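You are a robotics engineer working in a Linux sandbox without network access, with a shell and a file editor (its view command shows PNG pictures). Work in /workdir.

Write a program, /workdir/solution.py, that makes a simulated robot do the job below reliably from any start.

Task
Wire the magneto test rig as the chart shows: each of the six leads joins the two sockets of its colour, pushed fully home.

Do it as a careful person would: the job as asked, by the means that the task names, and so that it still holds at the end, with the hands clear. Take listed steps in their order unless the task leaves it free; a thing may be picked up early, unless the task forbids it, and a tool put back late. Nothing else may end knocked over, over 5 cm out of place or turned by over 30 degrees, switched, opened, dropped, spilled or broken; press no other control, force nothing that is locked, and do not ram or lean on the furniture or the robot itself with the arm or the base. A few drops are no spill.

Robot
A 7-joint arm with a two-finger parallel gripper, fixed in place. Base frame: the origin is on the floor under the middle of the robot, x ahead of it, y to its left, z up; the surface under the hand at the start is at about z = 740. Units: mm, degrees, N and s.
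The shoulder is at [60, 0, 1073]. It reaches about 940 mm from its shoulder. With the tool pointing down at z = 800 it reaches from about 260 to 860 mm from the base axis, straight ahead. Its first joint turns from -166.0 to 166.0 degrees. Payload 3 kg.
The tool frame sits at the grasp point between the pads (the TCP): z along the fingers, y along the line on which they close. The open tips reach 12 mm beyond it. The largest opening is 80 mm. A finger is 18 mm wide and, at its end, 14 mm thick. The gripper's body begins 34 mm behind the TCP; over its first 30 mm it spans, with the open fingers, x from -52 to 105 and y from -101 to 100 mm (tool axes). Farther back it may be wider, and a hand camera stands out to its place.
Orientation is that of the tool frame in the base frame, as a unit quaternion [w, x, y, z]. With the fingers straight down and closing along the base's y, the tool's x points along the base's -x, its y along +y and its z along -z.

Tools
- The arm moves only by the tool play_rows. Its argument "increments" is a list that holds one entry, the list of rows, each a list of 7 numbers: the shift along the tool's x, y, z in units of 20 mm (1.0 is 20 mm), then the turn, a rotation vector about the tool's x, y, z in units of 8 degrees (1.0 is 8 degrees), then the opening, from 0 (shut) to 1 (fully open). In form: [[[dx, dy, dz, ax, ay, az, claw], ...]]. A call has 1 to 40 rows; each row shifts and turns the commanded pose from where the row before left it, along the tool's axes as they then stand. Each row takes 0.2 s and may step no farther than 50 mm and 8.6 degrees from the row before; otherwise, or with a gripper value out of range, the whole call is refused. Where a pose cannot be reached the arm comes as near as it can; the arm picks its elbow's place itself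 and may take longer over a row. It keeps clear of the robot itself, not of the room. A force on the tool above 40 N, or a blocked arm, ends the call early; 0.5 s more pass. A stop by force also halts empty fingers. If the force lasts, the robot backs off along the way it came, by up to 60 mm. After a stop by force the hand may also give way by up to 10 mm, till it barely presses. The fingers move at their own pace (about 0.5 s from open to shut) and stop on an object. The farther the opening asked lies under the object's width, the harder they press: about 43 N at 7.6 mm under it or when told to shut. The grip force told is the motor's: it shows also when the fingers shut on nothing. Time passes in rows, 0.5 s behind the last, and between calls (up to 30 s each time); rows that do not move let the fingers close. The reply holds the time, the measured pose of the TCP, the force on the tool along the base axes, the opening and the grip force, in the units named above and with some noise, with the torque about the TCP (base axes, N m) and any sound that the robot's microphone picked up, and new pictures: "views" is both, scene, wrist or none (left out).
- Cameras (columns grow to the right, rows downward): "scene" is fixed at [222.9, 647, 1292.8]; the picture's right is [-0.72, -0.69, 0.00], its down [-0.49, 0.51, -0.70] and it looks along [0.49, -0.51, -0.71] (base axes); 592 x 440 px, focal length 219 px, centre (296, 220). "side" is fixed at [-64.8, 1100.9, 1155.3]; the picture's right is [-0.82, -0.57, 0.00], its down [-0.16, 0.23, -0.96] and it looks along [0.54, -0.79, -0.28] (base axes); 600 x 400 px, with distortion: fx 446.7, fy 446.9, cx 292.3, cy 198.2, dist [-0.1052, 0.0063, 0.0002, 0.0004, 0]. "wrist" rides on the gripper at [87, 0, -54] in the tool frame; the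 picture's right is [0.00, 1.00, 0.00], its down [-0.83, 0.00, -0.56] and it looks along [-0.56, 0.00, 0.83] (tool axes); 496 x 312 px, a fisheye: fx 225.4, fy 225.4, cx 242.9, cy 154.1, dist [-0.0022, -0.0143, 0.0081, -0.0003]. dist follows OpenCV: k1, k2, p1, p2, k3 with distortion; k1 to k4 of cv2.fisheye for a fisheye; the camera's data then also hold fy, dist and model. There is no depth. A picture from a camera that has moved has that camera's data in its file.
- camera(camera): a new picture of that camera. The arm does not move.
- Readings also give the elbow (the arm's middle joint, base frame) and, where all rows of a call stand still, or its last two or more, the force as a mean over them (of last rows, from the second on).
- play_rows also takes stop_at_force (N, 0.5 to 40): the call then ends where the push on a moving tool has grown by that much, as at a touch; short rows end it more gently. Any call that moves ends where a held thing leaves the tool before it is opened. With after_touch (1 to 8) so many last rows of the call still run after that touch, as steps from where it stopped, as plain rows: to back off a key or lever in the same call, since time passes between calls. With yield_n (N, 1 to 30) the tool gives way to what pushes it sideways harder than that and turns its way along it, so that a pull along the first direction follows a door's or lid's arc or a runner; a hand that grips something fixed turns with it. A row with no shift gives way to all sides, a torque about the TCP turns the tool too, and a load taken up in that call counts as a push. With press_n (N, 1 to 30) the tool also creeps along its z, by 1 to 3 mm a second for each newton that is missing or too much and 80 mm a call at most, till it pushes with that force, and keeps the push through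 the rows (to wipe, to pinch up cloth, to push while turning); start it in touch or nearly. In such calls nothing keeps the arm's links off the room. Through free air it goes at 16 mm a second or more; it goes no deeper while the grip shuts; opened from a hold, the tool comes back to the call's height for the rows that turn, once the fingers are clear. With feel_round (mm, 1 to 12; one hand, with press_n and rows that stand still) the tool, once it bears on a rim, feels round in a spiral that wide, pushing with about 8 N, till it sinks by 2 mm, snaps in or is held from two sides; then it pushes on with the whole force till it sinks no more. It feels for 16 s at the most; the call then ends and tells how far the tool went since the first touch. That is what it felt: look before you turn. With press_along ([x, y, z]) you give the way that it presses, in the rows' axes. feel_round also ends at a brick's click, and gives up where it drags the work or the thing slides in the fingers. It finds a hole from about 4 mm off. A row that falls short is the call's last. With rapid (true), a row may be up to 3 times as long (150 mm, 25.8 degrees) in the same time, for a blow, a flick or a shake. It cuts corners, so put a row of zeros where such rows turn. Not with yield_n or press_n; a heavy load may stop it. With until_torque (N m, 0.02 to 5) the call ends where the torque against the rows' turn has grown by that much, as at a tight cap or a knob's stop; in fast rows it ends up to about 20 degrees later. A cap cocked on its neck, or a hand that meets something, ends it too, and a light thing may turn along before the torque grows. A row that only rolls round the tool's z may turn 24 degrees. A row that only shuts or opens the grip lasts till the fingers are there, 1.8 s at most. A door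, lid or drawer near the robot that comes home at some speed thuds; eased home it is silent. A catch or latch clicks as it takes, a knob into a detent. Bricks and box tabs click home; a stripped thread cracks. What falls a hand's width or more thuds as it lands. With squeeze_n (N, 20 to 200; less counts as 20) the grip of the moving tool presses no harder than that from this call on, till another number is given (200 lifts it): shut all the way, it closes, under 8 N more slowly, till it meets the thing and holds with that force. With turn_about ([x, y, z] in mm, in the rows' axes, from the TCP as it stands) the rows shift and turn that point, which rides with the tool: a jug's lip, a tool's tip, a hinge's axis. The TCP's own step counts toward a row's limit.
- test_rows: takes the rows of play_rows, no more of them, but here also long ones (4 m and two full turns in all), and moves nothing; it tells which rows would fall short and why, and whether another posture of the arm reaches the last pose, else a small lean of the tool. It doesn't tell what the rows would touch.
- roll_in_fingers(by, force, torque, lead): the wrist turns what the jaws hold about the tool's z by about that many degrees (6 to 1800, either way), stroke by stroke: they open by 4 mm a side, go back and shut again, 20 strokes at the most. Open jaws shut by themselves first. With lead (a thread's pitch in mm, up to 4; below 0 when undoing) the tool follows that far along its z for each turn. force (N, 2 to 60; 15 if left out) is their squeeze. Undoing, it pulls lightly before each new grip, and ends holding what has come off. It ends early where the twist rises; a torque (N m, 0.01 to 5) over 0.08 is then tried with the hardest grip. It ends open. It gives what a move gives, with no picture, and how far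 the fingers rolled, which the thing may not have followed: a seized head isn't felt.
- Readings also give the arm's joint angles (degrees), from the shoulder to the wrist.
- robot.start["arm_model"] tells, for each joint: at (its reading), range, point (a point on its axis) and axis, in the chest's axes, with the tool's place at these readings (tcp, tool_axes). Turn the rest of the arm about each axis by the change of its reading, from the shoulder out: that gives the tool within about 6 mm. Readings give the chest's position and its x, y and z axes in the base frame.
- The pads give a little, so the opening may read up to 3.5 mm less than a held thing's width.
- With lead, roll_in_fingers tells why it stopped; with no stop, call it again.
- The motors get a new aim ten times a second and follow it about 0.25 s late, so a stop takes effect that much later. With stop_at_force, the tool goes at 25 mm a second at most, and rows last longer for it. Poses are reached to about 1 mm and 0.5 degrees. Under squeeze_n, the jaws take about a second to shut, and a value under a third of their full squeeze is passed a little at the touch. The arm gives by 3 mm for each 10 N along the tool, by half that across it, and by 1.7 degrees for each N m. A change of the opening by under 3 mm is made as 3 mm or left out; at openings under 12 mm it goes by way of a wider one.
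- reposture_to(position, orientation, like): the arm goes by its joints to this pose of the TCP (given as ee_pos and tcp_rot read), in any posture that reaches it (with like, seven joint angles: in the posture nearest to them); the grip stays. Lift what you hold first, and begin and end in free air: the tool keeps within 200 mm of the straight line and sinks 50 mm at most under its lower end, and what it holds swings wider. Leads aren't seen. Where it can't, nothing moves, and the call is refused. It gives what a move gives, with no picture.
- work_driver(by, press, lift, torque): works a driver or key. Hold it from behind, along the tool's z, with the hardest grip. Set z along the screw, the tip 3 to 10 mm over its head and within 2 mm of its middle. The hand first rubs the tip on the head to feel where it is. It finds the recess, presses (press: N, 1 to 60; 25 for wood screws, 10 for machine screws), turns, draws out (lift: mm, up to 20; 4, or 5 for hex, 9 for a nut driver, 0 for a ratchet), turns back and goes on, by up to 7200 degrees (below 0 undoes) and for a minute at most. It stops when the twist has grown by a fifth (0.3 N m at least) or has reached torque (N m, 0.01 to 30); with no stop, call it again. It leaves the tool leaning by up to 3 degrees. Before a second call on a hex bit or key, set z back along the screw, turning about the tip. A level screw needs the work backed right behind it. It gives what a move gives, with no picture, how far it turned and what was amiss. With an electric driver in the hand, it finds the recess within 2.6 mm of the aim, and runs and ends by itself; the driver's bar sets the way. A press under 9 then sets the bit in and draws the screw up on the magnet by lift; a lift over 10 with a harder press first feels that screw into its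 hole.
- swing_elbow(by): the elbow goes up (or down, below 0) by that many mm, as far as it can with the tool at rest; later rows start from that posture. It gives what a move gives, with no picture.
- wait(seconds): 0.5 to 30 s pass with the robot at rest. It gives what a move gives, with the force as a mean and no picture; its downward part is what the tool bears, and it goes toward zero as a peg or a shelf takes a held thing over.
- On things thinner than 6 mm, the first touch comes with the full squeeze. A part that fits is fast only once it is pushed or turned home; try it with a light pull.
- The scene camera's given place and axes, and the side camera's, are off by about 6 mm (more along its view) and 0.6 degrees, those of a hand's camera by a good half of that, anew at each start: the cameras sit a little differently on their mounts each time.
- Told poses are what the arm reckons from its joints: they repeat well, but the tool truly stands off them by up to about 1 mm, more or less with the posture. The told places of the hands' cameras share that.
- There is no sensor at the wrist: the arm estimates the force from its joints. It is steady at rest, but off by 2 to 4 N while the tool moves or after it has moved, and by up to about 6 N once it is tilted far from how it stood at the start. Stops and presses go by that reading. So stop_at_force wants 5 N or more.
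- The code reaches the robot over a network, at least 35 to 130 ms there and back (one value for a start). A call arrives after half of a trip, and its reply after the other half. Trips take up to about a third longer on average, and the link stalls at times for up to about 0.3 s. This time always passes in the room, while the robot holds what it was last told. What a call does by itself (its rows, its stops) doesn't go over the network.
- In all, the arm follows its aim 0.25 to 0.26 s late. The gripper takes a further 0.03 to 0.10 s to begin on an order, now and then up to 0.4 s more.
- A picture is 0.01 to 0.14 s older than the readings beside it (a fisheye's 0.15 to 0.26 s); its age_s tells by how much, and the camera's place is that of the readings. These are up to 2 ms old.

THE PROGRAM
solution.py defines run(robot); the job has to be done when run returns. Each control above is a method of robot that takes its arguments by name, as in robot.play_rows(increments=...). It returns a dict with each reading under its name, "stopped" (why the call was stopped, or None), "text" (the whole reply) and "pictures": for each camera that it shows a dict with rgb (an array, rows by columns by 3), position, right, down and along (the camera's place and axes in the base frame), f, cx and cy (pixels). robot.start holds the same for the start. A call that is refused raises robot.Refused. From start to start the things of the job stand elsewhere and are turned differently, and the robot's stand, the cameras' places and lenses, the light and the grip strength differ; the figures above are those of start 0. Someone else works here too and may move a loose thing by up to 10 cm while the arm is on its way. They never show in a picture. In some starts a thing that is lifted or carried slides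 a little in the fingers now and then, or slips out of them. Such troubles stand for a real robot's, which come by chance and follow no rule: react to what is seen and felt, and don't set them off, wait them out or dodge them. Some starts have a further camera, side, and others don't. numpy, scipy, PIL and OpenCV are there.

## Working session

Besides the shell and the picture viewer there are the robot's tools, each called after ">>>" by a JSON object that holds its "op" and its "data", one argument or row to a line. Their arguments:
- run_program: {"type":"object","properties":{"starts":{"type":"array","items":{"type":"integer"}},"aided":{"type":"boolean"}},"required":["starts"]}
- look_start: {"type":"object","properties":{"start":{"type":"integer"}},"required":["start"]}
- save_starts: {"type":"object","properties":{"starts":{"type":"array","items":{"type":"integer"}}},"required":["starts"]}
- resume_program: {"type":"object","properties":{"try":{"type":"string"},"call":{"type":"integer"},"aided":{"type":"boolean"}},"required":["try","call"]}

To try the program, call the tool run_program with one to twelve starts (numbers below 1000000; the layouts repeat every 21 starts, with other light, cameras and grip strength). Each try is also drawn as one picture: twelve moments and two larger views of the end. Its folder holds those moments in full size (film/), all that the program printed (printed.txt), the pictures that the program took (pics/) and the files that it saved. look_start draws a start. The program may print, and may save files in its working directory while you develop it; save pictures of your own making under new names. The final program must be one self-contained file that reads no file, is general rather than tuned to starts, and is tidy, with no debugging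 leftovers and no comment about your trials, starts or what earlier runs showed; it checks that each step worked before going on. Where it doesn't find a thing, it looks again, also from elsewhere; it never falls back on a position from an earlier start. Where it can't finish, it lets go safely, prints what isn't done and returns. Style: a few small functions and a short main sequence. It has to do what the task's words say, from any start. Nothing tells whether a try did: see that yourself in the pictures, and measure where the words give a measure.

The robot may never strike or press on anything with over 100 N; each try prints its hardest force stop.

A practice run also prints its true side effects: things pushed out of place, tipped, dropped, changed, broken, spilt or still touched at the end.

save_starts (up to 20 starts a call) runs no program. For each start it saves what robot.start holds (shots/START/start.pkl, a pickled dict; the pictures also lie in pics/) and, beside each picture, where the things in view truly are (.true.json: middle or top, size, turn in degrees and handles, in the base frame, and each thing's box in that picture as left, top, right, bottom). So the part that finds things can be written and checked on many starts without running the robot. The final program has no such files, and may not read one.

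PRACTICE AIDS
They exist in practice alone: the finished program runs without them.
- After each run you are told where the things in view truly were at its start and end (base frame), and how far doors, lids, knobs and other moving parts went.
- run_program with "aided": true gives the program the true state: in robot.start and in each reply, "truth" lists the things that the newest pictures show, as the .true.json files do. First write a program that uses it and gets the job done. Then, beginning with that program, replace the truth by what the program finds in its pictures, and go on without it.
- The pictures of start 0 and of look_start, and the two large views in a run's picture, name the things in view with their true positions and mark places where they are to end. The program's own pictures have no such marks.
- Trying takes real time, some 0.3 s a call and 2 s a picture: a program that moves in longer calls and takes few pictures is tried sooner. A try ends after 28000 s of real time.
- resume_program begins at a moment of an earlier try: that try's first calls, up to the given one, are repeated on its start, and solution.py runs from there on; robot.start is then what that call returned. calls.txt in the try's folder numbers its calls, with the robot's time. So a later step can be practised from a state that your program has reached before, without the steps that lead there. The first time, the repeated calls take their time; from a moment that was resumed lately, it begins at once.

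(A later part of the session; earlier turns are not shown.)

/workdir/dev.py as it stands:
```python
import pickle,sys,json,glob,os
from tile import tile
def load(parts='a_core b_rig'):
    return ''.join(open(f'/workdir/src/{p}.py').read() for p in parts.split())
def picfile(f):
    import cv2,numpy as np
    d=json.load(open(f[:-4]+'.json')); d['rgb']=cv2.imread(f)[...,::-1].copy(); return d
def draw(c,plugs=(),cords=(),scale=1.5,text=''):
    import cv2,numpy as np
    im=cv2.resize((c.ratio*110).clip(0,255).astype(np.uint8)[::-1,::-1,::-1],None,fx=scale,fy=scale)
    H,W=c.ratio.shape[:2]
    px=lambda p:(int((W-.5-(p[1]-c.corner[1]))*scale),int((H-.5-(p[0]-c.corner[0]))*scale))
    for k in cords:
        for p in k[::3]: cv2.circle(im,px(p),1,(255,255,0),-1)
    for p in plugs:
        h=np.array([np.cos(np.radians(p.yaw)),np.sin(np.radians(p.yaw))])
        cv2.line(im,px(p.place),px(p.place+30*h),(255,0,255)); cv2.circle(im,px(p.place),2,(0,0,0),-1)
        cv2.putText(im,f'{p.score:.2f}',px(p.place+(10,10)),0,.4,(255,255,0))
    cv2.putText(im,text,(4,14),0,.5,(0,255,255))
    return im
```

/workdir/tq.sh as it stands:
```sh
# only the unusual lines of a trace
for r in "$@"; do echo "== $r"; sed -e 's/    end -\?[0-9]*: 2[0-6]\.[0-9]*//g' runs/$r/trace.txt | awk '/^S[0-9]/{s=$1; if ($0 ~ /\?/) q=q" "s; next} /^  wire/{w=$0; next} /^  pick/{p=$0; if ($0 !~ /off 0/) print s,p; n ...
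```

>>> {"op": "run_program", "data": {
  "starts": [1,3,4,5,6,8,9,10,12,13,14,17]
}}

```text
start 1: the program ran to its end; ended at 760 s after 621 calls; force stops 3, the hardest at 43 N; side effects: none; picture: runs/018_start1/film.png
truly, at the start (base frame, mm): orange lead middle [479.0, 584.0, 742.0]; orange plug middle [455.0, 748.0, 746.0], turned 107.0 degrees; orange plug middle [498.0, 421.0, 746.0], turned 108.0 degrees; blue lead middle [439.0, 503.0, 742.0]; blue plug middle [459.0, 667.0, 746.0], turned 156.0 degrees; blue plug middle [420.0, 339.0, 746.0], turned 158.0 degrees; red lead middle [349.0, 607.0, 742.0]; red plug middle [303.0, 449.0, 746.0], turned 9.0 degrees; yellow lead middle [359.0, -21.0, 742.0]; yellow plug middle [378.0, 143.0, 746.0], turned 177.0 degrees; yellow plug middle [339.0, -184.0, 746.0], turned -177.0 degrees; green lead middle [300.0, 110.0, 742.0]; green plug middle [302.0, 276.0, 746.0], turned 31.0 degrees; green plug middle [297.0, -54.0, 746.0], turned 25.0 degrees; white lead middle [390.0, 150.0, 742.0]; white plug middle [378.0, 315.0, 746.0], turned 168.0 degrees
truly, at the end (base frame, mm): orange lead middle [446.0, 585.0, 763.0]; orange plug middle [516.0, 572.0, 785.0], turned 149.0 degrees; orange plug middle [516.0, 665.0, 785.0], turned -135.0 degrees; blue lead middle [438.0, 439.0, 769.0]; blue plug middle [516.0, 520.0, 785.0], turned 2.0 degrees; blue plug middle [516.0, 346.0, 785.0], turned 110.0 degrees; red lead middle [430.0, 440.0, 763.0]; red plug middle [516.0, 468.0, 785.0], turned 75.0 degrees; red plug middle [516.0, 398.0, 785.0], turned 180.0 degrees; yellow lead middle [439.0, 213.0, 766.0]; yellow plug middle [516.0, 294.0, 785.0], turned 96.0 degrees; yellow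 plug middle [516.0, 120.0, 785.0], turned 137.0 degrees; green lead middle [429.0, 212.0, 765.0]; green plug middle [516.0, 172.0, 785.0], turned -91.0 degrees; green plug middle [516.0, 242.0, 785.0], turned 7.0 degrees; white lead middle [429.0, 32.0, 767.0]
All six leads are wired.

start 3: the program ran to its end; ended at 713 s after 584 calls; force stops 0; side effects: none; picture: runs/018_start3/film.png
truly, at the start (base frame, mm): orange lead middle [518.0, 402.0, 742.0]; orange plug middle [538.0, 565.0, 746.0], turned 16.0 degrees; orange plug middle [499.0, 238.0, 746.0], turned 28.0 degrees; blue lead middle [450.0, 475.0, 742.0]; blue plug middle [485.0, 636.0, 746.0], turned 150.0 degrees; blue plug middle [415.0, 314.0, 746.0], turned 152.0 degrees; red lead middle [344.0, 558.0, 742.0]; red plug middle [382.0, 718.0, 746.0], turned 5.0 degrees; red plug middle [306.0, 397.0, 746.0], turned 12.0 degrees; yellow lead middle [339.0, 94.0, 742.0]; yellow plug middle [316.0, 257.0, 746.0], turned 173.0 degrees; yellow plug middle [361.0, -69.0, 746.0], turned 174.0 degrees; green lead middle [380.0, 57.0, 742.0]; green plug middle [352.0, 219.0, 746.0], turned 41.0 degrees; green plug middle [409.0, -106.0, 746.0], turned 36.0 degrees; white lead middle [513.0, -33.0, 742.0]
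truly, at the end (base frame, mm): orange lead middle [495.0, 536.0, 763.0]; orange plug middle [566.0, 522.0, 785.0], turned -143.0 degrees; orange plug middle [566.0, 615.0, 785.0], turned -119.0 degrees; blue lead middle [488.0, 388.0, 769.0]; blue plug middle [566.0, 470.0, 785.0], turned -115.0 degrees; blue plug middle [566.0, 296.0, 785.0], turned 74.0 degrees; red lead middle [480.0, 390.0, 763.0]; red plug middle [566.0, 418.0, 785.0], turned -77.0 degrees; red plug middle [566.0, 348.0, 785.0], turned 130.0 degrees; yellow lead middle [487.0, 163.0, 770.0]; yellow plug middle [566.0, 244.0, 785.0], turned 37.0 degrees; yellow plug middle [566.0, 70.0, 785.0], turned 76.0 degrees; green lead middle [479.0, 162.0, 763.0]; green plug middle [566.0, 122.0, 785.0], turned -84.0 degrees; green plug middle [566.0, 192.0, 785.0], turned 114.0 degrees; white lead middle [479.0, -19.0, 765.0]
All six leads are wired.

start 4: the program ran to its end; ended at 774 s after 613 calls; force stops 0; side effects: none; picture: runs/018_start4/film.png
truly, at the start (base frame, mm): orange lead middle [561.0, 504.0, 742.0]; orange plug middle [574.0, 668.0, 746.0], turned 18.0 degrees; orange plug middle [548.0, 339.0, 746.0], turned 30.0 degrees; blue lead middle [508.0, 505.0, 742.0]; blue plug middle [523.0, 669.0, 746.0], turned 157.0 degrees; blue plug middle [492.0, 340.0, 746.0], turned 159.0 degrees; red lead middle [393.0, 559.0, 742.0]; red plug middle [425.0, 720.0, 746.0], turned 7.0 degrees; red plug middle [361.0, 397.0, 746.0], turned 14.0 degrees; yellow lead middle [503.0, -32.0, 742.0]; yellow plug middle [548.0, 127.0, 746.0], turned 149.0 degrees; yellow plug middle [457.0, -190.0, 746.0], turned 150.0 degrees; green lead middle [416.0, 113.0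, 742.0]; green plug middle [375.0, 273.0, 746.0], turned 46.0 degrees; green plug middle [457.0, -47.0, 746.0], turned 40.0 degrees; white lead middle [569.0, 99.0, 742.0]
truly, at the end (base frame, mm): orange lead middle [545.0, 536.0, 763.0]; orange plug middle [616.0, 522.0, 785.0], turned -15.0 degrees; orange plug middle [616.0, 615.0, 785.0], turned -114.0 degrees; blue lead middle [536.0, 387.0, 771.0]; blue plug middle [616.0, 296.0, 785.0], turned 31.0 degrees; blue plug middle [616.0, 470.0, 785.0], turned -155.0 degrees; red lead middle [529.0, 390.0, 764.0]; red plug middle [616.0, 348.0, 785.0], turned -24.0 degrees; red plug middle [616.0, 418.0, 785.0], turned 168.0 degrees; yellow lead middle [539.0, 164.0, 766.0]; yellow plug middle [616.0, 70.0, 785.0], turned 48.0 degrees; yellow plug middle [616.0, 244.0, 785.0], turned 141.0 degrees; green lead middle [529.0, 162.0, 764.0]; green plug middle [616.0, 122.0, 785.0], turned 23.0 degrees; green plug middle [616.0, 192.0, 785.0], turned 145.0 degrees; white lead middle [530.0, -19.0, 764.0]
All six leads are wired.

start 5: the program ran to its end; ended at 696 s after 595 calls; force stops 0; side effects: none; picture: runs/018_start5/film.png
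truly, at the start (base frame, mm): orange lead middle [740.0, 17.0, 742.0]; orange plug middle [835.0, 151.0, 746.0], turned -78.0 degrees; orange plug middle [649.0, -121.0, 746.0], turned -68.0 degrees; blue lead middle [752.0, 36.0, 744.0]; blue plug middle [902.0, 105.0, 746.0], turned -30.0 degrees; blue plug middle [596.0, -15.0, 746.0], turned 111.0 degrees; red lead middle [615.0, 65.0, 742.0]; red plug middle [709.0, 201.0, 746.0], turned -17.0 degrees; red plug middle [521.0, -71.0, 746.0], turned -9.0 degrees; yellow lead middle [338.0, -369.0, 744.0]; yellow plug middle [429.0, -232.0, 746.0], turned -69.0 degrees; yellow plug middle [251.0, -510.0, 746.0], turned -122.0 degrees; green lead middle [357.0, -396.0, 742.0]; green plug middle [471.0, -280.0, 746.0], turned 141.0 degrees; green plug middle [218.0, -479.0, 746.0], turned -96.0 degrees; white lead middle [492.0, -292.0, 742.0]
truly, at the end (base frame, mm): orange lead middle [799.0, 35.0, 765.0]; orange plug middle [906.0, 35.0, 785.0], turned -83.0 degrees; orange plug middle [840.0, -31.0, 785.0], turned -69.0 degrees; blue lead middle [692.0, -70.0, 766.0]; blue plug middle [803.0, -68.0, 785.0], turned 147.0 degrees; blue plug middle [680.0, -191.0, 785.0], turned -169.0 degrees; red lead middle [684.0, -63.0, 764.0]; red plug middle [717.0, -154.0, 785.0], turned -68.0 degrees; red plug middle [767.0, -105.0, 785.0], turned 30.0 degrees; yellow lead middle [532.0, -230.0, 766.0]; yellow plug middle [520.0, -351.0, 785.0], turned -91.0 degrees; yellow plug middle [643.0, -228.0, 785.0], turned 102.0 degrees; green lead middle [524.0, -223.0, 765.0]; green plug middle [557.0, -314.0, 785.0], turned -88.0 degrees; green plug middle [607.0, -264.0, 785.0], turned 36.0 degrees; white lead middle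 [397.0, -353.0, 764.0]
All six leads are wired.

start 6: the program ran to its end; ended at 727 s after 566 calls; force stops 1, the hardest at 42 N; side effects: none; picture: runs/018_start6/film.png
truly, at the start (base frame, mm): orange lead middle [554.0, 457.0, 742.0]; orange plug middle [568.0, 621.0, 746.0], turned 18.0 degrees; orange plug middle [540.0, 292.0, 746.0], turned 30.0 degrees; blue lead middle [458.0, 492.0, 742.0]; blue plug middle [454.0, 657.0, 746.0], turned 164.0 degrees; blue plug middle [462.0, 327.0, 746.0], turned 125.0 degrees; red lead middle [463.0, 404.0, 744.0]; red plug middle [479.0, 569.0, 746.0], turned 95.0 degrees; red plug middle [468.0, 239.0, 746.0], turned 121.0 degrees; yellow lead middle [350.0, -19.0, 742.0]; yellow plug middle [350.0, 146.0, 746.0], turned 166.0 degrees; yellow plug middle [351.0, -184.0, 746.0], turned 167.0 degrees; green lead middle [411.0, 89.0, 742.0]; green plug middle [363.0, 247.0, 746.0], turned 48.0 degrees; green plug middle [459.0, -69.0, 746.0], turned 43.0 degrees; white lead middle [584.0, -73.0, 742.0]
truly, at the end (base frame, mm): orange lead middle [545.0, 486.0, 763.0]; orange plug middle [616.0, 472.0, 785.0], turned -42.0 degrees; orange plug middle [616.0, 565.0, 785.0], turned -165.0 degrees; blue lead middle [537.0, 339.0, 771.0]; blue plug middle [616.0, 246.0, 785.0], turned -105.0 degrees; blue plug middle [616.0, 420.0, 785.0], turned -45.0 degrees; red lead middle [527.0, 336.0, 765.0]; red plug middle [616.0, 298.0, 785.0], turned -79.0 degrees; red plug middle [616.0, 368.0, 785.0], turned -119.0 degrees; yellow lead middle [537.0, 113.0, 770.0]; yellow plug middle [616.0, 194.0, 785.0], turned 18.0 degrees; yellow plug middle [616.0, 20.0, 785.0], turned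 180.0 degrees; green lead middle [528.0, 112.0, 764.0]; green plug middle [616.0, 142.0, 785.0], turned -5.0 degrees; green plug middle [616.0, 72.0, 785.0], turned 144.0 degrees; white lead middle [530.0, -68.0, 765.0]
All six leads are wired.

start 8: the program ran to its end; ended at 669 s after 540 calls; force stops 0; side effects: none; picture: runs/018_start8/film.png
truly, at the start (base frame, mm): orange lead middle [425.0, 537.0, 742.0]; orange plug middle [408.0, 701.0, 746.0], turned 29.0 degrees; orange plug middle [443.0, 373.0, 746.0], turned 41.0 degrees; blue lead middle [346.0, 485.0, 744.0]; blue plug middle [368.0, 646.0, 746.0], turned -127.0 degrees; blue plug middle [345.0, 319.0, 746.0], turned -8.0 degrees; red lead middle [341.0, 547.0, 742.0]; red plug middle [291.0, 704.0, 746.0], turned 16.0 degrees; red plug middle [389.0, 390.0, 746.0], turned 24.0 degrees; yellow lead middle [318.0, -54.0, 744.0]; yellow plug middle [377.0, 100.0, 746.0], turned -111.0 degrees; yellow plug middle [259.0, -208.0, 746.0], turned 147.0 degrees; green lead middle [418.0, 66.0, 742.0]; green plug middle [375.0, 225.0, 746.0], turned 73.0 degrees; green plug middle [461.0, -93.0, 746.0], turned 50.0 degrees; white lead middle [338.0, 83.0, 742.0]
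truly, at the end (base frame, mm): orange lead middle [442.0, 538.0, 764.0]; orange plug middle [516.0, 615.0, 785.0], turned 62.0 degrees; orange plug middle [516.0, 522.0, 785.0], turned 22.0 degrees; blue lead middle [438.0, 389.0, 767.0]; blue plug middle [516.0, 296.0, 785.0], turned 83.0 degrees; blue plug middle [516.0, 470.0, 785.0], turned 98.0 degrees; red lead middle [428.0, 389.0, 765.0]; red plug middle [516.0, 348.0, 785.0], turned -41.0 degrees; red plug middle [516.0, 418.0, 785.0], turned 133.0 degrees; yellow lead middle [438.0, 163.0, 770.0]; yellow plug middle [516.0, 70.0, 785.0], turned 130.0 degrees; yellow plug middle [516.0, 244.0, 785.0], turned 82.0 degrees; green lead middle [429.0, 163.0, 763.0]; green plug middle [516.0, 122.0, 785.0], turned 69.0 degrees; green plug middle [516.0, 192.0, 785.0], turned -127.0 degrees; white lead middle [430.0, -18.0, 765.0]
All six leads are wired.

start 9: the program ran to its end; ended at 748 s after 590 calls; force stops 0; side effects: none; picture: runs/018_start9/film.png
truly, at the start (base frame, mm): orange lead middle [522.0, 545.0, 742.0]; orange plug middle [499.0, 708.0, 746.0], turned 31.0 degrees; orange plug middle [546.0, 382.0, 746.0], turned 43.0 degrees; blue lead middle [409.0, 500.0, 742.0]; blue plug middle [396.0, 664.0, 746.0], turned 167.0 degrees; blue plug middle [422.0, 335.0, 746.0], turned 169.0 degrees; red lead middle [323.0, 447.0, 742.0]; red plug middle [310.0, 611.0, 746.0], turned 23.0 degrees; red plug middle [337.0, 282.0, 746.0], turned 30.0 degrees; yellow lead middle [428.0, -50.0, 742.0]; yellow plug middle [478.0, 107.0, 746.0], turned 77.0 degrees; yellow plug middle [381.0, -209.0, 746.0], turned 76.0 degrees; green lead middle [425.0, 62.0, 744.0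]; green plug middle [416.0, 227.0, 746.0], turned 172.0 degrees; green plug middle [439.0, -102.0, 746.0], turned -82.0 degrees; white lead middle [487.0, 21.0, 742.0]
truly, at the end (base frame, mm): orange lead middle [495.0, 536.0, 763.0]; orange plug middle [566.0, 522.0, 785.0], turned 11.0 degrees; orange plug middle [566.0, 615.0, 785.0], turned 119.0 degrees; blue lead middle [490.0, 389.0, 763.0]; blue plug middle [566.0, 296.0, 785.0], turned -4.0 degrees; blue plug middle [566.0, 470.0, 785.0], turned -138.0 degrees; red lead middle [488.0, 354.0, 764.0]; red plug middle [566.0, 418.0, 785.0], turned 26.0 degrees; red plug middle [566.0, 348.0, 785.0], turned 173.0 degrees; yellow lead middle [487.0, 163.0, 770.0]; yellow plug middle [566.0, 70.0, 785.0], turned 19.0 degrees; yellow plug middle [566.0, 244.0, 785.0], turned 123.0 degrees; green lead middle [478.0, 162.0, 763.0]; green plug middle [566.0, 192.0, 785.0], turned 53.0 degrees; green plug middle [566.0, 122.0, 785.0], turned -161.0 degrees; white lead middle [480.0, -18.0, 764.0]
All six leads are wired.

start 10: the program ran to its end; ended at 1207 s after 947 calls; force stops 8, the hardest at 44 N; side effects: none; picture: runs/018_start10/film.png
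truly, at the start (base frame, mm): orange lead middle [463.0, 443.0, 742.0]; orange plug middle [475.0, 606.0, 746.0], turned -170.0 degrees; orange plug middle [418.0, 286.0, 746.0], turned -31.0 degrees; blue lead middle [413.0, 448.0, 744.0]; blue plug middle [361.0, 604.0, 746.0], turned 89.0 degrees; blue plug middle [472.0, 294.0, 746.0], turned -67.0 degrees; red lead middle [325.0, 530.0, 742.0]; red plug middle [369.0, 689.0, 746.0], turned 64.0 degrees; red plug middle [284.0, 370.0, 746.0], turned 78.0 degrees; yellow lead middle [308.0, 88.0, 742.0]; yellow plug middle [293.0, 253.0, 746.0], turned 171.0 degrees; yellow plug middle [324.0, -76.0, 746.0], turned 172.0 degrees; green lead middle [413.0, -89.0, 742.0]; green plug middle [452.0, 71.0, 746.0], turned 18.0 degrees; green plug middle [374.0, -249.0, 746.0], turned 12.0 degrees; white lead middle [371.0, 63.0, 742.0]
truly, at the end (base frame, mm): orange lead middle [429.0, 524.0, 764.0]; orange plug middle [516.0, 472.0, 785.0], turned 79.0 degrees; orange plug middle [516.0, 565.0, 785.0], turned -140.0 degrees; blue lead middle [459.0, 313.0, 779.0]; blue plug middle [516.0, 420.0, 785.0], turned -81.0 degrees; blue plug middle [516.0, 246.0, 785.0], turned 90.0 degrees; red lead middle [430.0, 340.0, 762.0]; red plug middle [516.0, 368.0, 785.0], turned 27.0 degrees; red plug middle [516.0, 298.0, 785.0], turned 122.0 degrees; yellow lead middle [438.0, 122.0, 777.0]; yellow plug middle [515.0, 20.0, 785.0], turned 84.0 degrees; yellow plug middle [516.0, 194.0, 785.0], turned 115.0 degrees; green lead middle [429.0, 115.0, 762.0]; green plug middle [516.0, 142.0, 785.0], turned -18.0 degrees; green plug middle [516.0, 72.0, 785.0], turned -168.0 degrees; white lead middle [430.0, -68.0,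 764.0]
Trying again: the hand fell short of its goal.
Trying again: the blue lead was not gripped well.
Trying again: the blue lead was not gripped well.
Trying again: another lead came up with the blue plug.
Trying again: the blue plug did not go in.
Trying again: the blue lead was not gripped well.
All six leads are wired.

start 12: the program ran to its end; ended at 984 s after 798 calls; force stops 0; side effects: none; picture: runs/018_start12/film.png
truly, at the start (base frame, mm): orange lead middle [644.0, 76.0, 742.0]; orange plug middle [773.0, 178.0, 746.0], turned -29.0 degrees; orange plug middle [514.0, -27.0, 746.0], turned -17.0 degrees; blue lead middle [704.0, 173.0, 742.0]; blue plug middle [816.0, 294.0, 746.0], turned 120.0 degrees; blue plug middle [592.0, 52.0, 746.0], turned 122.0 degrees; red lead middle [590.0, 186.0, 742.0]; red plug middle [679.0, 324.0, 746.0], turned -15.0 degrees; red plug middle [500.0, 47.0, 746.0], turned -8.0 degrees; yellow lead middle [236.0, -235.0, 742.0]; yellow plug middle [315.0, -91.0, 746.0], turned 137.0 degrees; yellow plug middle [157.0, -380.0, 746.0], turned 138.0 degrees; green lead middle [355.0, -295.0, 742.0]; green plug middle [479.0, -186.0, 746.0], turned -105.0 degrees; green plug middle [230.0, -403.0, 746.0], turned -72.0 degrees; white lead middle [434.0, -186.0, 742.0]
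truly, at the end (base frame, mm): orange lead middle [740.0, 119.0, 773.0]; orange plug middle [835.0, 106.0, 785.0], turned -59.0 degrees; orange plug middle [769.0, 40.0, 785.0], turned -155.0 degrees; blue lead middle [620.0, 2.0, 770.0]; blue plug middle [610.0, -120.0, 785.0], turned -107.0 degrees; blue plug middle [733.0, 3.0, 785.0], turned 127.0 degrees; red lead middle [613.0, 8.0, 763.0]; red plug middle [646.0, -83.0, 785.0], turned -66.0 degrees; red plug middle [696.0, -34.0, 785.0], turned 92.0 degrees; yellow lead middle [461.0, -160.0, 765.0]; yellow plug middle [573.0, -157.0, 785.0], turned -27.0 degrees; yellow plug middle [450.0, -280.0, 785.0], turned 107.0 degrees; green lead middle [454.0, -152.0, 763.0]; green plug middle [536.0, -193.0, 785.0], turned -71.0 degrees; green plug middle [486.0, -243.0, 785.0], turned -152.0 degrees; white lead middle [326.0, -281.0, 764.0]
Trying again: the hand fell short of its goal.
Trying again: something lies behind the cord.
Trying again: the white lead was not gripped well.
Trying again: something lies beside the orange lead.
Trying again: something lies beside the orange lead.
All six leads are wired.

start 13: the program ran to its end; ended at 684 s after 611 calls; force stops 0; side effects: none; picture: runs/018_start13/film.png
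truly, at the start (base frame, mm): orange lead middle [502.0, 480.0, 742.0]; orange plug middle [470.0, 641.0, 746.0], turned 34.0 degrees; orange plug middle [535.0, 318.0, 746.0], turned 46.0 degrees; blue lead middle [450.0, 471.0, 742.0]; blue plug middle [412.0, 631.0, 746.0], turned 176.0 degrees; blue plug middle [487.0, 310.0, 746.0], turned 178.0 degrees; red lead middle [300.0, 486.0, 742.0]; red plug middle [290.0, 650.0, 746.0], turned 21.0 degrees; red plug middle [309.0, 321.0, 746.0], turned 29.0 degrees; yellow lead middle [355.0, 46.0, 742.0]; yellow plug middle [363.0, 211.0, 746.0], turned 162.0 degrees; yellow plug middle [345.0, -118.0, 746.0], turned 163.0 degrees; green lead middle [389.0, 57.0, 742.0]; green plug middle [393.0, 222.0, 746.0], turned 30.0 degrees; green plug middle [384.0, -108.0, 746.0], turned 24.0 degrees; white lead middle [439.0, 52.0, 742.0]
truly, at the end (base frame, mm): orange lead middle [491.0, 540.0, 764.0]; orange plug middle [566.0, 615.0, 785.0], turned 75.0 degrees; orange plug middle [566.0, 522.0, 785.0], turned -99.0 degrees; blue lead middle [488.0, 389.0, 767.0]; blue plug middle [566.0, 296.0, 785.0], turned 50.0 degrees; blue plug middle [566.0, 470.0, 785.0], turned 101.0 degrees; red lead middle [478.0, 389.0, 765.0]; red plug middle [566.0, 348.0, 785.0], turned -43.0 degrees; red plug middle [566.0, 418.0, 785.0], turned 75.0 degrees; yellow lead middle [487.0, 164.0, 771.0]; yellow plug middle [566.0, 244.0, 785.0], turned -68.0 degrees; yellow plug middle [566.0, 70.0, 785.0], turned -66.0 degrees; green lead middle [478.0, 162.0, 763.0]; green plug middle [566.0, 192.0, 785.0], turned -8.0 degrees; green plug middle [566.0, 122.0, 785.0], turned 148.0 degrees; white lead middle [479.0, -18.0, 765.0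]
Trying again: the bench could not be looked over.
Trying again: the bench could not be looked over.
All six leads are wired.

start 14: the program ran to its end; ended at 717 s after 565 calls; force stops 0; side effects: none; picture: runs/018_start14/film.png
truly, at the start (base frame, mm): orange lead middle [325.0, 549.0, 744.0]; orange plug middle [219.0, 672.0, 746.0], turned -35.0 degrees; orange plug middle [396.0, 403.0, 746.0], turned -72.0 degrees; blue lead middle [353.0, 480.0, 742.0]; blue plug middle [241.0, 598.0, 746.0], turned -72.0 degrees; blue plug middle [468.0, 363.0, 746.0], turned -71.0 degrees; red lead middle [298.0, 404.0, 742.0]; red plug middle [150.0, 477.0, 746.0], turned 81.0 degrees; red plug middle [445.0, 330.0, 746.0], turned 89.0 degrees; yellow lead middle [469.0, 151.0, 742.0]; yellow plug middle [365.0, 279.0, 746.0], turned -155.0 degrees; yellow plug middle [573.0, 23.0, 746.0], turned -155.0 degrees; green lead middle [658.0, 152.0, 742.0]; green plug middle [510.0, 220.0, 746.0], turned 73.0 degrees; green plug middle [796.0, 70.0, 746.0], turned 7.0 degrees; white lead middle [667.0, 114.0, 744.0]
truly, at the end (base frame, mm): orange lead middle [287.0, 534.0, 764.0]; orange plug middle [319.0, 623.0, 785.0], turned 53.0 degrees; orange plug middle [384.0, 557.0, 785.0], turned -162.0 degrees; blue lead middle [423.0, 409.0, 767.0]; blue plug middle [544.0, 398.0, 785.0], turned -25.0 degrees; blue plug middle [421.0, 521.0, 785.0], turned -110.0 degrees; red lead middle [416.0, 402.0, 765.0]; red plug middle [458.0, 484.0, 785.0], turned 32.0 degrees; red plug middle [507.0, 434.0, 785.0], turned -120.0 degrees; yellow lead middle [582.0, 248.0, 770.0]; yellow plug middle [581.0, 361.0, 785.0], turned 11.0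 degrees; yellow plug middle [704.0, 238.0, 785.0], turned 180.0 degrees; green lead middle [577.0, 241.0, 763.0]; green plug middle [618.0, 324.0, 785.0], turned 9.0 degrees; green plug middle [667.0, 275.0, 785.0], turned -135.0 degrees; white lead middle [705.0, 115.0, 765.0]
All six leads are wired.

start 17: the program ran to its end; ended at 709 s after 584 calls; force stops 0; side effects: none; picture: runs/018_start17/film.png
truly, at the start (base frame, mm): orange lead middle [599.0, 436.0, 742.0]; orange plug middle [560.0, 596.0, 746.0], turned 37.0 degrees; orange plug middle [639.0, 275.0, 746.0], turned 49.0 degrees; blue lead middle [508.0, 506.0, 742.0]; blue plug middle [507.0, 671.0, 746.0], turned 163.0 degrees; blue plug middle [510.0, 341.0, 746.0], turned 165.0 degrees; red lead middle [420.0, 361.0, 742.0]; red plug middle [441.0, 525.0, 746.0], turned 10.0 degrees; red plug middle [399.0, 198.0, 746.0], turned 18.0 degrees; yellow lead middle [429.0, -43.0, 742.0]; yellow plug middle [430.0, 122.0, 746.0], turned 165.0 degrees; yellow plug middle [428.0, -208.0, 746.0], turned 166.0 degrees; green lead middle [559.0, -35.0, 742.0]; green plug middle [511.0, 124.0, 746.0], turned 48.0 degrees; green plug middle [607.0, -192.0, 746.0], turned 43.0 degrees; white lead middle [505.0, 38.0, 742.0]
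truly, at the end (base frame, mm): orange lead middle [589.0, 494.0, 761.0]; orange plug middle [666.0, 565.0, 785.0], turned -49.0 degrees; orange plug middle [666.0, 472.0, 785.0], turned -161.0 degrees; blue lead middle [586.0, 338.0, 771.0]; blue plug middle [666.0, 246.0, 785.0], turned -16.0 degrees; blue plug middle [666.0, 420.0, 785.0], turned 171.0 degrees; red lead middle [579.0, 340.0, 763.0]; red plug middle [666.0, 368.0, 785.0], turned -107.0 degrees; red plug middle [666.0, 298.0, 785.0], turned 175.0 degrees; yellow lead middle [587.0, 114.0, 770.0]; yellow plug middle [666.0, 194.0, 785.0], turned -32.0 degrees; yellow plug middle [665.0, 20.0, 785.0], turned -172.0 degrees; green lead middle [579.0, 113.0, 763.0]; green plug middle [666.0, 72.0, 785.0], turned -13.0 degrees; green plug middle [666.0, 142.0, 785.0], turned 149.0 degrees; white lead middle [580.0, -68.0, 764.0]
All six leads are wired.
```

```bash
cd /workdir && cp solution.py sol_018.py && sh tq.sh 018_start1 018_start3 018_start4 018_start5 018_start6 018_start8 018_start9 018_start13 018_start14 018_start17
```

```text
== 018_start1
cal [525.1 319.3 740.4] [-2.36 -0.55 -4.01  0.03 -0.14 -0.32] 17 views
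S0   rake [-21 157 16 0 28 0] [-160 157 15 0 10 0]
S5   wire white -345 roll -0.0 slant -70   pick white [-129 -325 15 -88 10 0] clr 1.5 off 0 cost 0
S5      [-33 -345 55 -0 10 0]  | stop gap 10.8 F [-2 0 -1]
S5      [-16 -345 55 0 4 0]  | LIMIT at 43 N gap 10.8 F [-5 1 -1]
S5   push_again [-0 -345 45] 28
S5      [-20 -345 55 0 9 0]  | LIMIT at 43 N gap 10.8 F [-3 2 2]
S6   wire white -252 roll 0.0   pick white [-149 -103 15 92 10 0] clr 1.5 off 0 cost 0
S6      [-19 -251 53 -0 8 0]  | LIMIT at 40 N gap 10.8 F [-3 -0 -0]
S11   wire orange 345 roll 0.0 slant 58   pick orange [-155 101 16 255 0 0] clr 4.5 off 0 cost 22
S11      [-17 346 56 -0 -0 -0] snap | None gap 10.8 F [-14 -5 1]
S12   wire orange 252 roll 0.0   pick orange [-211 133 15 248 10 0] clr 1.5 off 0 cost 0
S12 check_all True 752
low score:  S8
== 018_start3
cal [575.6 270.7 740.7] [ 0.39 -0.26  0.54  0.28 -0.23  0.02] 9 views
S0   rake [-58 27 16 0 28 0] [-160 27 15 0 10 0]
S12   wire blue 200 roll 0.0   pick blue [-176 254 15 96 10 0] clr 1.5 off 0 cost 0
S12 check_all True 711
low score: 
== 018_start4
cal [624.7 268.4 740.6] [-1.82 -0.24  6.01  0.11  0.07  0.25] 9 views
S0   rake [-39 -64 16 0 28 0] [-160 -64 15 0 10 0]
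S1   rake [-63 128 16 0 28 0] [-160 128 15 0 10 0]
S13   wire orange 252 roll 0.0   pick orange [-205 129 15 252 10 0] clr 1.5 off 0 cost 7
S13 check_all True 770
low score: 
== 018_start5
cal [ 668.5 -215.6  741. ] [ 1.31 -0.58 -7.57 -0.11  0.04  0.18] 9 views
S9   wire red 148 roll 0.0   pick red [-194 296 15 104 10 0] clr 1.5 off 0 cost 0
S9     end 252: None
S9     end 345: None
S11   wire orange 252 roll 0.0   pick orange [-245 160 15 232 10 0] clr 1.5 off 0 cost 0
S11 check_all True 691
low score:  S6 S7 S8 S9
== 018_start6
cal [625.3 220.1 740.8] [ 0.62 -4.3  -7.86  0.13 -0.07  0.35] 9 views
S0   rake [-70 130 16 0 28 0] [-160 130 15 0 10 0]
S7   wire blue 26 roll 0.0 slant -58   pick blue [-171 427 15 92 10 0] clr 1.5 off 0 cost 11
S7      [-22 26 54 -0 9 0]  | stop gap 11.1 F [-1 -1 -0]
S7      [-16 26 55 0 4 -1] snap | LIMIT at 42 N gap 11.1 F [-6 -2 -1]
S12   wire yellow -200 roll 0.0   pick yellow [-208 -235 15 -108 10 0] clr 1.5 off 0 cost 3
S12 check_all True 722
low score: 
== 018_start8
cal [524.4 269.2 740.7] [-2.09  0.52 -3.41 -0.31 -0.01 -0.43] 8 views
S6   wire yellow -200 roll 0.0 slant -70   pick yellow [-152 -178 15 68 10 0] clr 1.5 off 0 cost 0
S6      [-22 -200 53 0 10 -0]  | stop gap 11.1 F [2 2 -3]
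S6      [-16 -199 53 -0 4 -0] snap | None gap 11.1 F [-38 2 3]
S11   wire orange 252 roll 0.0   pick orange [-167 111 15 251 10 0] clr 1.5 off 0 cost 11
S11 check_all True 662
low score: 
== 018_start9
cal [574.7 270.2 739.9] [ 4.09 -1.16  1.11 -0.51 -0.12 -0.22] 8 views
S0   rake [-23 169 16 0 28 0] [-160 169 15 0 10 0]
S2   wire green -148 roll 0.0   pick green [-198 -298 15 -108 10 0] clr 1.5 off 0 cost 2
S2      [-12 -148 53 0 9 0] snap | None gap 11.1 F [-27 0 0]
S3   wire yellow -26 roll 0.0 slant 64   pick yellow [-189 -471 15 -104 10 0] clr 1.5 off 0 cost 0
S3      [-11 -27 53 0 9 -0] snap | None gap 11.1 F [-30 -2 2]
S11   wire orange 346 roll 0.0 slant 58   pick orange [-157 125 15 272 10 0] clr 1.5 off 0 cost 17
S11      [-34 346 54 -0 10 0]  | stop gap 11.1 F [-1 0 -1]
S11      [-22 345 54 -1 9 -1]  | stopped in row 3: it sank and bears agai gap 11.1 F [-2 1 -1]
S11      [-12 345 53 0 4 -1] snap | None gap 11.1 F [-34 -10 1]
S12   wire orange 252 roll 0.0   pick orange [-202 130 15 256 10 0] clr 1.5 off 0 cost 7
S12 check_all True 743
low score:  S2
== 018_start13
cal [574.7 270.1 741. ] [-0.13 -1.46  0.51  0.03  0.1   0.13] 9 views
   !! survey_bench the bench could not be looked over
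   !! survey_bench the bench could not be looked over
S11   wire red 148 roll 0.0   pick red [-181 303 15 100 10 0] clr 1.5 off 0 cost 0
S11 check_all True 682
low score: 
== 018_start14
cal [569.7 385.3 740.9] [-0.75  2.07  3.67 -0.18  0.16  0.19] 9 views
S0   rake [-74 325 16 0 28 0] [-160 325 15 0 10 0]
S12   wire yellow -200 roll -0.0   pick yellow [-213 -231 15 -108 10 0] clr 1.5 off 0 cost 0
S12 check_all True 715
low score:  S8
== 018_start17
cal [675.5 217.9 741. ] [ 1.34  1.05 -0.35 -0.05  0.12 -0.18] 9 views
S5   wire yellow -200 roll 0.0   pick yellow [-213 -231 15 -108 10 0] clr 1.5 off 0 cost 3
S5     end -200: 27.5
S9   wire orange 345 roll 0.0 slant 52   pick orange [-114 366 15 104 10 0] clr 1.5 off 0 cost 14
S9   shift to [-186 356 14 -4 10 0]
S9   pick orange [-194 176 14 82 10 0] clr 0.3 off 54 cost 9
S12   wire blue 200 roll 0.0   pick blue [-195 251 15 108 10 0] clr 1.5 off 0 cost 0
S12 check_all True 707
low score: 
```

```bash
cd /workdir && sh tq.sh 018_start10 018_start12
```

```text
== 018_start10
cal [524.  220.5 740.5] [ 0.93 -1.73 -0.29 -0.13 -0.11  0.07] 9 views
S1   wire green -78 roll 0.0   pick green [-149 85 15 88 10 0] clr 1.5 off 0 cost 0
S1      [-32 -78 55 0 10 0]  | stop gap 10.9 F [-1 0 -0]
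S1      [-26 -78 51 -0 7 -0]  | stopped in row 3: it sank and bears agai gap 10.9 F [1 2 2]
S1      [-15 -78 53 0 4 -0]  | stop gap 10.9 F [-2 -1 1]
S1   push_again [-0 -78 45] 28
S1      [-17 -78 55 -0 9 -0] snap | LIMIT at 41 N gap 10.9 F [1 -0 3]
S4   wire white -344 roll -0.0 slant -70   pick white [-130 -312 15 -76 10 0] clr 1.5 off 0 cost 0
S4      [-19 -345 53 0 9 0]  | stop gap 10.9 F [2 0 0]
S5   wire white -252 roll -0.0   pick white [-154 -96 15 92 10 0] clr 1.5 off 0 cost 0
S5      [-26 -251 54 0 9 0]  | stop gap 11.3 F [2 -0 -2]
S5      [-25 -251 57 -1 5 0]  | LIMIT at 40 N gap 11.3 F [-3 2 -1]
S5      [-24 -251 59 0 -1 -0]  | LIMIT at 42 N gap 11.3 F [-3 2 0]
S5   push_again [0 -252 45] 28
S5     end -252: None
S6   wire white -252 roll -0.0   pick white [-37 -213 16 -5 28 0] clr 1.5 off 0 cost 20
S6   !! go the hand fell short of its goal [-53 -252 80 0 28 -0] at [-104 -278 199 -3 28 0] q [-162 24 133 170 -74 5 45]
S6      [-104 -278 198 -3 28 0] thud | None gap 24.2 F [2 2 -1]
S7   shift to [-150 -150 15 120 10 0]
S14   wire blue 26 roll 0.0   pick blue [-104 -72 19 -92 0 5] clr 4.5 off 0 cost 49
S14   !! pick the blue lead was not gripped well
S15   wire blue 26 roll 0.0   pick blue [-106 -65 20 -92 10 5] clr 4.5 off 0 cost 60
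S15   !! pick the blue lead was not gripped well
S16   wire blue 26 roll 0.0   pick blue [-106 -65 19 -75 0 5] clr 4.5 off 0 cost 48
S16     caught True
S16   !! pick another lead came up with the blue plug
S17   shift to [-144 206 16 -3 10 -5]
S17   pick blue [-106 -8 16 78 10 -5] clr 0.3 off 66 cost 11
S18   wire blue 26 roll 0.0   pick blue [-223 93 16 149 20 0] clr 1.5 off 0 cost 9
S18      [-29 26 56 -0 20 -0]  | stop gap 11.3 F [-2 1 3]
S18      [-28 26 57 0 14 -0]  | LIMIT at 43 N gap 11.3 F [-2 0 1]
S18      [-27 26 57 0 9 -1]  | LIMIT at 44 N gap 11.3 F [1 -2 -2]
S18      [-27 26 49 0 24 -0]  | LIMIT at 40 N gap 11.3 F [-2 1 2]
S18   !! push_home the blue plug did not go in
S19   shift to [-210 240 17 167 0 0]
S20   shift to [-210 210 16 177 20 0]
S20   !! pick the blue lead was not gripped well
S21   wire blue 26 roll 0.0   pick blue [-203 220 15 52 10 0] clr 1.5 off 0 cost 0
S21      [-22 26 54 0 10 -1]  | stop gap 11.3 F [-3 0 1]
S21      [-21 26 53 0 4 -0]  | LIMIT at 43 N gap 11.3 F [-3 2 3]
S21      [-17 26 53 0 -1 -0]  | LIMIT at 40 N gap 10.9 F [7 4 -2]
S21      [-19 26 50 -0 13 -0]  | stop gap 11.3 F [-0 -0 5]
S21   push_again [-0 26 45] 28
S21      [-12 26 55 0 9 -1] snap | None gap 10.9 F [-34 -3 11]
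S21 check_all True 1205
low score: 
== 018_start12
cal [ 597.3 -144.1  739.4] [-0.42 -1.11 -0.08 -0.04 -0.25 -0.05] 9 views
S0   rake [-65 -253 16 0 28 0] [-160 -253 15 0 10 0]
S0   !! go the hand fell short of its goal [-65 -253 32 0 28 0] at [-64 -254 61 -0 28 -0] q [-35 23 -5 163 2 -33 4]
S1   rake [-67 -270 16 0 28 0] [-160 -270 15 0 10 0]
S1      [-67 -270 19 0 28 0]  | stop gap 0.0 F [0 -0 2]
S1   !! rake something lies behind the cord
S2   shift to [-131 -106 16 104 10 -5]
S2   pick white [-101 -68 16 87 10 -5] clr 0.3 off 78 cost 13
S2      [-99 -68 16 87 10 -5]  | stop gap 24.1 F [0 1 2]
S2   !! pick the white lead was not gripped well
S7   wire orange 345 roll 0.0 slant 52   pick orange [-106 343 15 84 10 0] clr 1.5 off 0 cost 2
S7     end 252: None
S8   shift to [-144 354 14 -5 10 0]
S8   pick orange [-244 291 14 7 10 0] clr 0.3 off 66 cost 11
S8   !! pick something lies beside the orange lead
S8     end 252: None
S9   shift to [-144 354 12 -5 0 0]
S9   pick orange [-243 293 12 8 0 0] clr 0.3 off 66 cost 14
S9   !! pick something lies beside the orange lead
S9     end 252: None
S10   shift to [-132 353 12 -5 0 0]
S10   pick orange [-231 293 12 5 0 0] clr 0.3 off 78 cost 16
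S17   wire blue 200 roll 0.0   pick blue [-197 252 15 108 10 0] clr 1.5 off 0 cost 0
S17 check_all True 982
low score:  S8 S9 S10
```

```bash
cd /workdir && sed -n '/^S5 /,/^S8 /p' runs/018_start1/trace.txt | cut -c1-220; echo; tail -3 runs/018_start1/trace.txt | cut -c1-400; echo; sed -n '/^S4 /,/^S9 /p' runs/018_start10/trace.txt | cut -c1-220; tail -2 runs/018_start10/trace.txt | cut -c1-400; cat t_end.py; cat show.py; ls runs/018_start1 runs/018_start1/film
```

```text
     [-16 253 54 0 10 -0] snap | stop gap 10.8 F [-4 -0 -2]
    end 252: 25.75    end 345: 26.0    end 252: 25.75    end 200: 26.25    end 148: 26.0    end 78: 26.0    end 26: 25.5    end -26: 25.5    end -78: 25.25    end -148: 25.25    end -200: 25.0    end -252: 24.75    end -345: 25.5
check_all True 752

    end 26: 24.0    end 345: 25.0    end 252: 24.75    end 200: 24.0    end 148: 24.5    end 78: 24.5    end 26: 25.5    end -26: 25.5    end -78: 23.5    end -148: 24.25    end -200: 25.0    end -252: 23.5    end -344: 24.0
check_all True 1205
from dev import *
exec(load('a_core b_rig c_see'))
E=[]
for d in sys.argv[1:]:
    E+=[(d,l) for l in pickle.load(open(f'runs/{d}/log.pkl','rb')) if l['tag']=='end' and l['r']]
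E.sort(key=lambda e:e[1]['r'])
r=np.array([e[1]['r'] for e in E]); print(len(r),np.percentile(r,[0,5,25,50,75,95,100]))
ims=[]
for d,l in E[:9]+E[len(E)//2:len(E)//2+3]+E[-12:]:
    v=View(*l['views'][0][:3]); s=l['socket']
    x,y=np.meshgrid(s[0]-np.arange(-15,50,.25),s[1]+np.arange(22,-22,-.25),indexing='ij')
    im=np.ascontiguousarray(v.colours(np.stack([x,y,np.full(x.shape,s[2]-5.5)],-1)).astype(np.uint8)[...,::-1])
    im=cv2.convertScaleAbs(im,alpha=1.5)
    k=int((l['r']+15)*4); cv2.line(im,(0,k),(30,k),(0,255,255)); k=40*4; cv2.line(im,(150,k),(176,k),(255,255,0))
    cv2.putText(im,f"{d[9:]} {s[1]:.0f} {l['r']}",(2,12),0,.45,(255,255,255)); ims.append(im)
cv2.imwrite('v/a.png',tile(ims,8))
from dev import *
exec(load('a_core b_rig c_see'))
import time
ims=[];d=None
args=sys.argv[1:]
items=[]
for a in args:
    if '_' in a: d=a; L=[l for l in pickle.load(open(f'runs/{d}/log.pkl','rb')) if l['tag']=='survey']
    elif a=='all': items+=[(d,i,L[i]) for i in range(len(L))]
    else: items.append((d,int(a),L[int(a)]))
for d,i,l in items:
    c=Survey([View(*v[:3]) for v in l['views']])
    P=[p for n in COLOURS for p in c.plugs(n)]
    ims.append(draw(c,P,[np.repeat(c.cord(p),3,0) for p in P] if os.environ.get('C') else [],scale=.6 if len(items)>6 else .9,text=f'{d} S{i}'))
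cv2.imwrite('v/a.png',tile(ims,3 if len(items)>6 else 2))
runs/018_start1:
calls.txt
film
film.png
log.pkl
pics
printed.txt
solution.py
trace.txt

runs/018_start1/film:
00_0s.png
01_25s.png
02_69s.png
03_95s.png
04_140s.png
05_174s.png
06_246s.png
07_304s.png
08_423s.png
09_525s.png
10_687s.png
11_760s.png
```

```bash
cd /workdir && grep -n -B2 -A8 "wire white" runs/018_start1/trace.txt | cut -c1-200 | head -30; echo ======; grep -n -A8 "wire white" runs/018_start10/trace.txt | cut -c1-200 | head -40; python3 t_end.py 018_start1 018_start10 018_start17
```

```text
19-     [-18 -25 54 0 10 -0] snap | stop gap 10.8 F [-6 -4 2]
20-    end -26: 25.0S5 t=322 n=11 o(-157,101,-88)(-66,406,72) g(-229,-369,-92)(-224,-49,88) b(-102,330,60)(-139,31,-60) w(-129,-330,-88)(-148,-11,92)
21:  wire white -345 roll -0.0 slant -70
22-  pick white [-129 -325 15 -88 10 0] clr 1.5 off 0 cost 0
23-     [-33 -345 55 -0 10 0]  | stop gap 10.8 F [-2 0 -1]
24-     [-16 -345 55 0 4 -0] snap | stopped in row 3: it sank and bears agai gap 10.8 F [-4 -0 -2]
25-     [-16 -345 55 0 4 0]  | LIMIT at 43 N gap 10.8 F [-5 1 -1]
26-  push_again [-0 -345 45] 28
27-     [-20 -345 55 0 9 0]  | LIMIT at 43 N gap 10.8 F [-3 2 2]
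28-    end -345: 24.5S6 t=401 n=12 o(-157,101,-88)(-67,405,72) g(-228,-369,-92)(-224,-49,88) b(-102,330,60)(-140,31,-60) w(-149,-98,92)
29:  wire white -252 roll 0.0
30-  pick white [-149 -103 15 92 10 0] clr 1.5 off 0 cost 0
31-     [-19 -251 53 -0 8 0]  | LIMIT at 40 N gap 10.8 F [-3 -0 -0]
32-     [-16 -251 55 0 4 -0] snap | stop gap 10.8 F [-6 -2 1]
33-    end -252: 24.75S7 t=445 n=11 o(-157,101,-88)(-64,407,72) g(-228,-369,-92)(-224,-49,92) b(-100,330,56)(-140,31,-60)
34-  wire blue 26 roll 0.0 slant -58
35-  pick blue [-142 35 15 -60 10 0] clr 1.5 off 0 cost 4
36-     [-17 27 54 0 10 -0] snap | stop gap 10.8 F [-4 -0 -1]
37-    end 26: 25.75S8 t=495 n=11 o(-66,406,72)(-155,111,-92)? g(-229,-370,-92)(-224,-49,88) b(-248,219,124)?
======
23:  wire white -344 roll -0.0 slant -70
24-  pick white [-130 -312 15 -76 10 0] clr 1.5 off 0 cost 0
25-     [-19 -345 53 0 9 0]  | stop gap 10.9 F [2 0 0]
26-     [-14 -345 54 -0 5 0] snap | stop gap 10.9 F [-4 2 -2]
27-    end -344: 24.25S5 t=336 n=10 r(-158,465,72)(-240,154,-104) y(-200,-293,-84)(-232,26,96) b(-43,90,-84)(-162,380,120) w(-154,-91,92)
28:  wire white -252 roll -0.0
29-  pick white [-154 -96 15 92 10 0] clr 1.5 off 0 cost 0
30-     [-26 -251 54 0 9 0]  | stop gap 11.3 F [2 -0 -2]
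31-     [-25 -251 57 -1 5 0]  | LIMIT at 40 N gap 11.3 F [-3 2 -1]
32-     [-24 -251 59 0 -1 -0]  | LIMIT at 42 N gap 11.3 F [-3 2 0]
33-  push_again [0 -252 45] 28
34-    end -252: None
35-S6 t=399 n=11 r(-158,465,72)(-240,154,-104) y(-200,-293,-84)(-232,26,96) b(-43,90,-84)(-162,380,120) w(-28,-214,8)
36:  wire white -252 roll -0.0
37-  pick white [-37 -213 16 -5 28 0] clr 1.5 off 0 cost 20
38-  !! go the hand fell short of its goal [-53 -252 80 0 28 -0] at [-104 -278 199 -3 28 0] q [-162 24 133 170 -74 5 45]
39-     [-104 -278 198 -3 28 0] thud | None gap 24.2 F [2 2 -1]
40-S7 t=460 n=11 r(-157,465,72)(-240,153,-104) y(-200,-293,-84)(-232,26,96) b(-43,90,-84)(-162,380,120) w(-140,-139,68)
41-  shift to [-150 -150 15 120 10 0]
42-  pick white [-142 -143 15 68 10 0] clr 1.5 off 0 cost 0
43-S8 t=505 n=9 r(-158,464,72)(-240,153,-104) y(-200,-293,-84)(-232,26,96) b(-43,90,-84)(-162,380,120) w(-154,-144,80)
44:  wire white -252 roll -0.0
45-  pick white [-155 -151 16 80 20 0] clr 1.5 off 0 cost 3
46-     [-17 -252 54 -0 20 0] snap | stop gap 10.9 F [-3 2 -0]
47-    end -252: 24.75S9 t=558 n=10 r(-158,465,72)(-240,153,-104) y(-200,-294,-84)(-232,25,96) b(-162,380,120)(-44,90,-84)
48-  wire yellow -200 roll 0.0 slant -58
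49-  pick yellow [-232 20 15 96 10 0] clr 1.5 off 0 cost 0
50-     [-16 -200 54 0 9 0] snap | stop gap 10.9 F [4 -1 -3]
51-    end -200: 25.75S10 t=612 n=10 r(-157,465,72)(-240,154,-108) y(-184,32,104) b(-162,380,120)(-44,91,-84)
52-  wire yellow -26 roll 0.0
72 [23.5    24.     24.5    25.     25.5625 26.     27.5   ]
```

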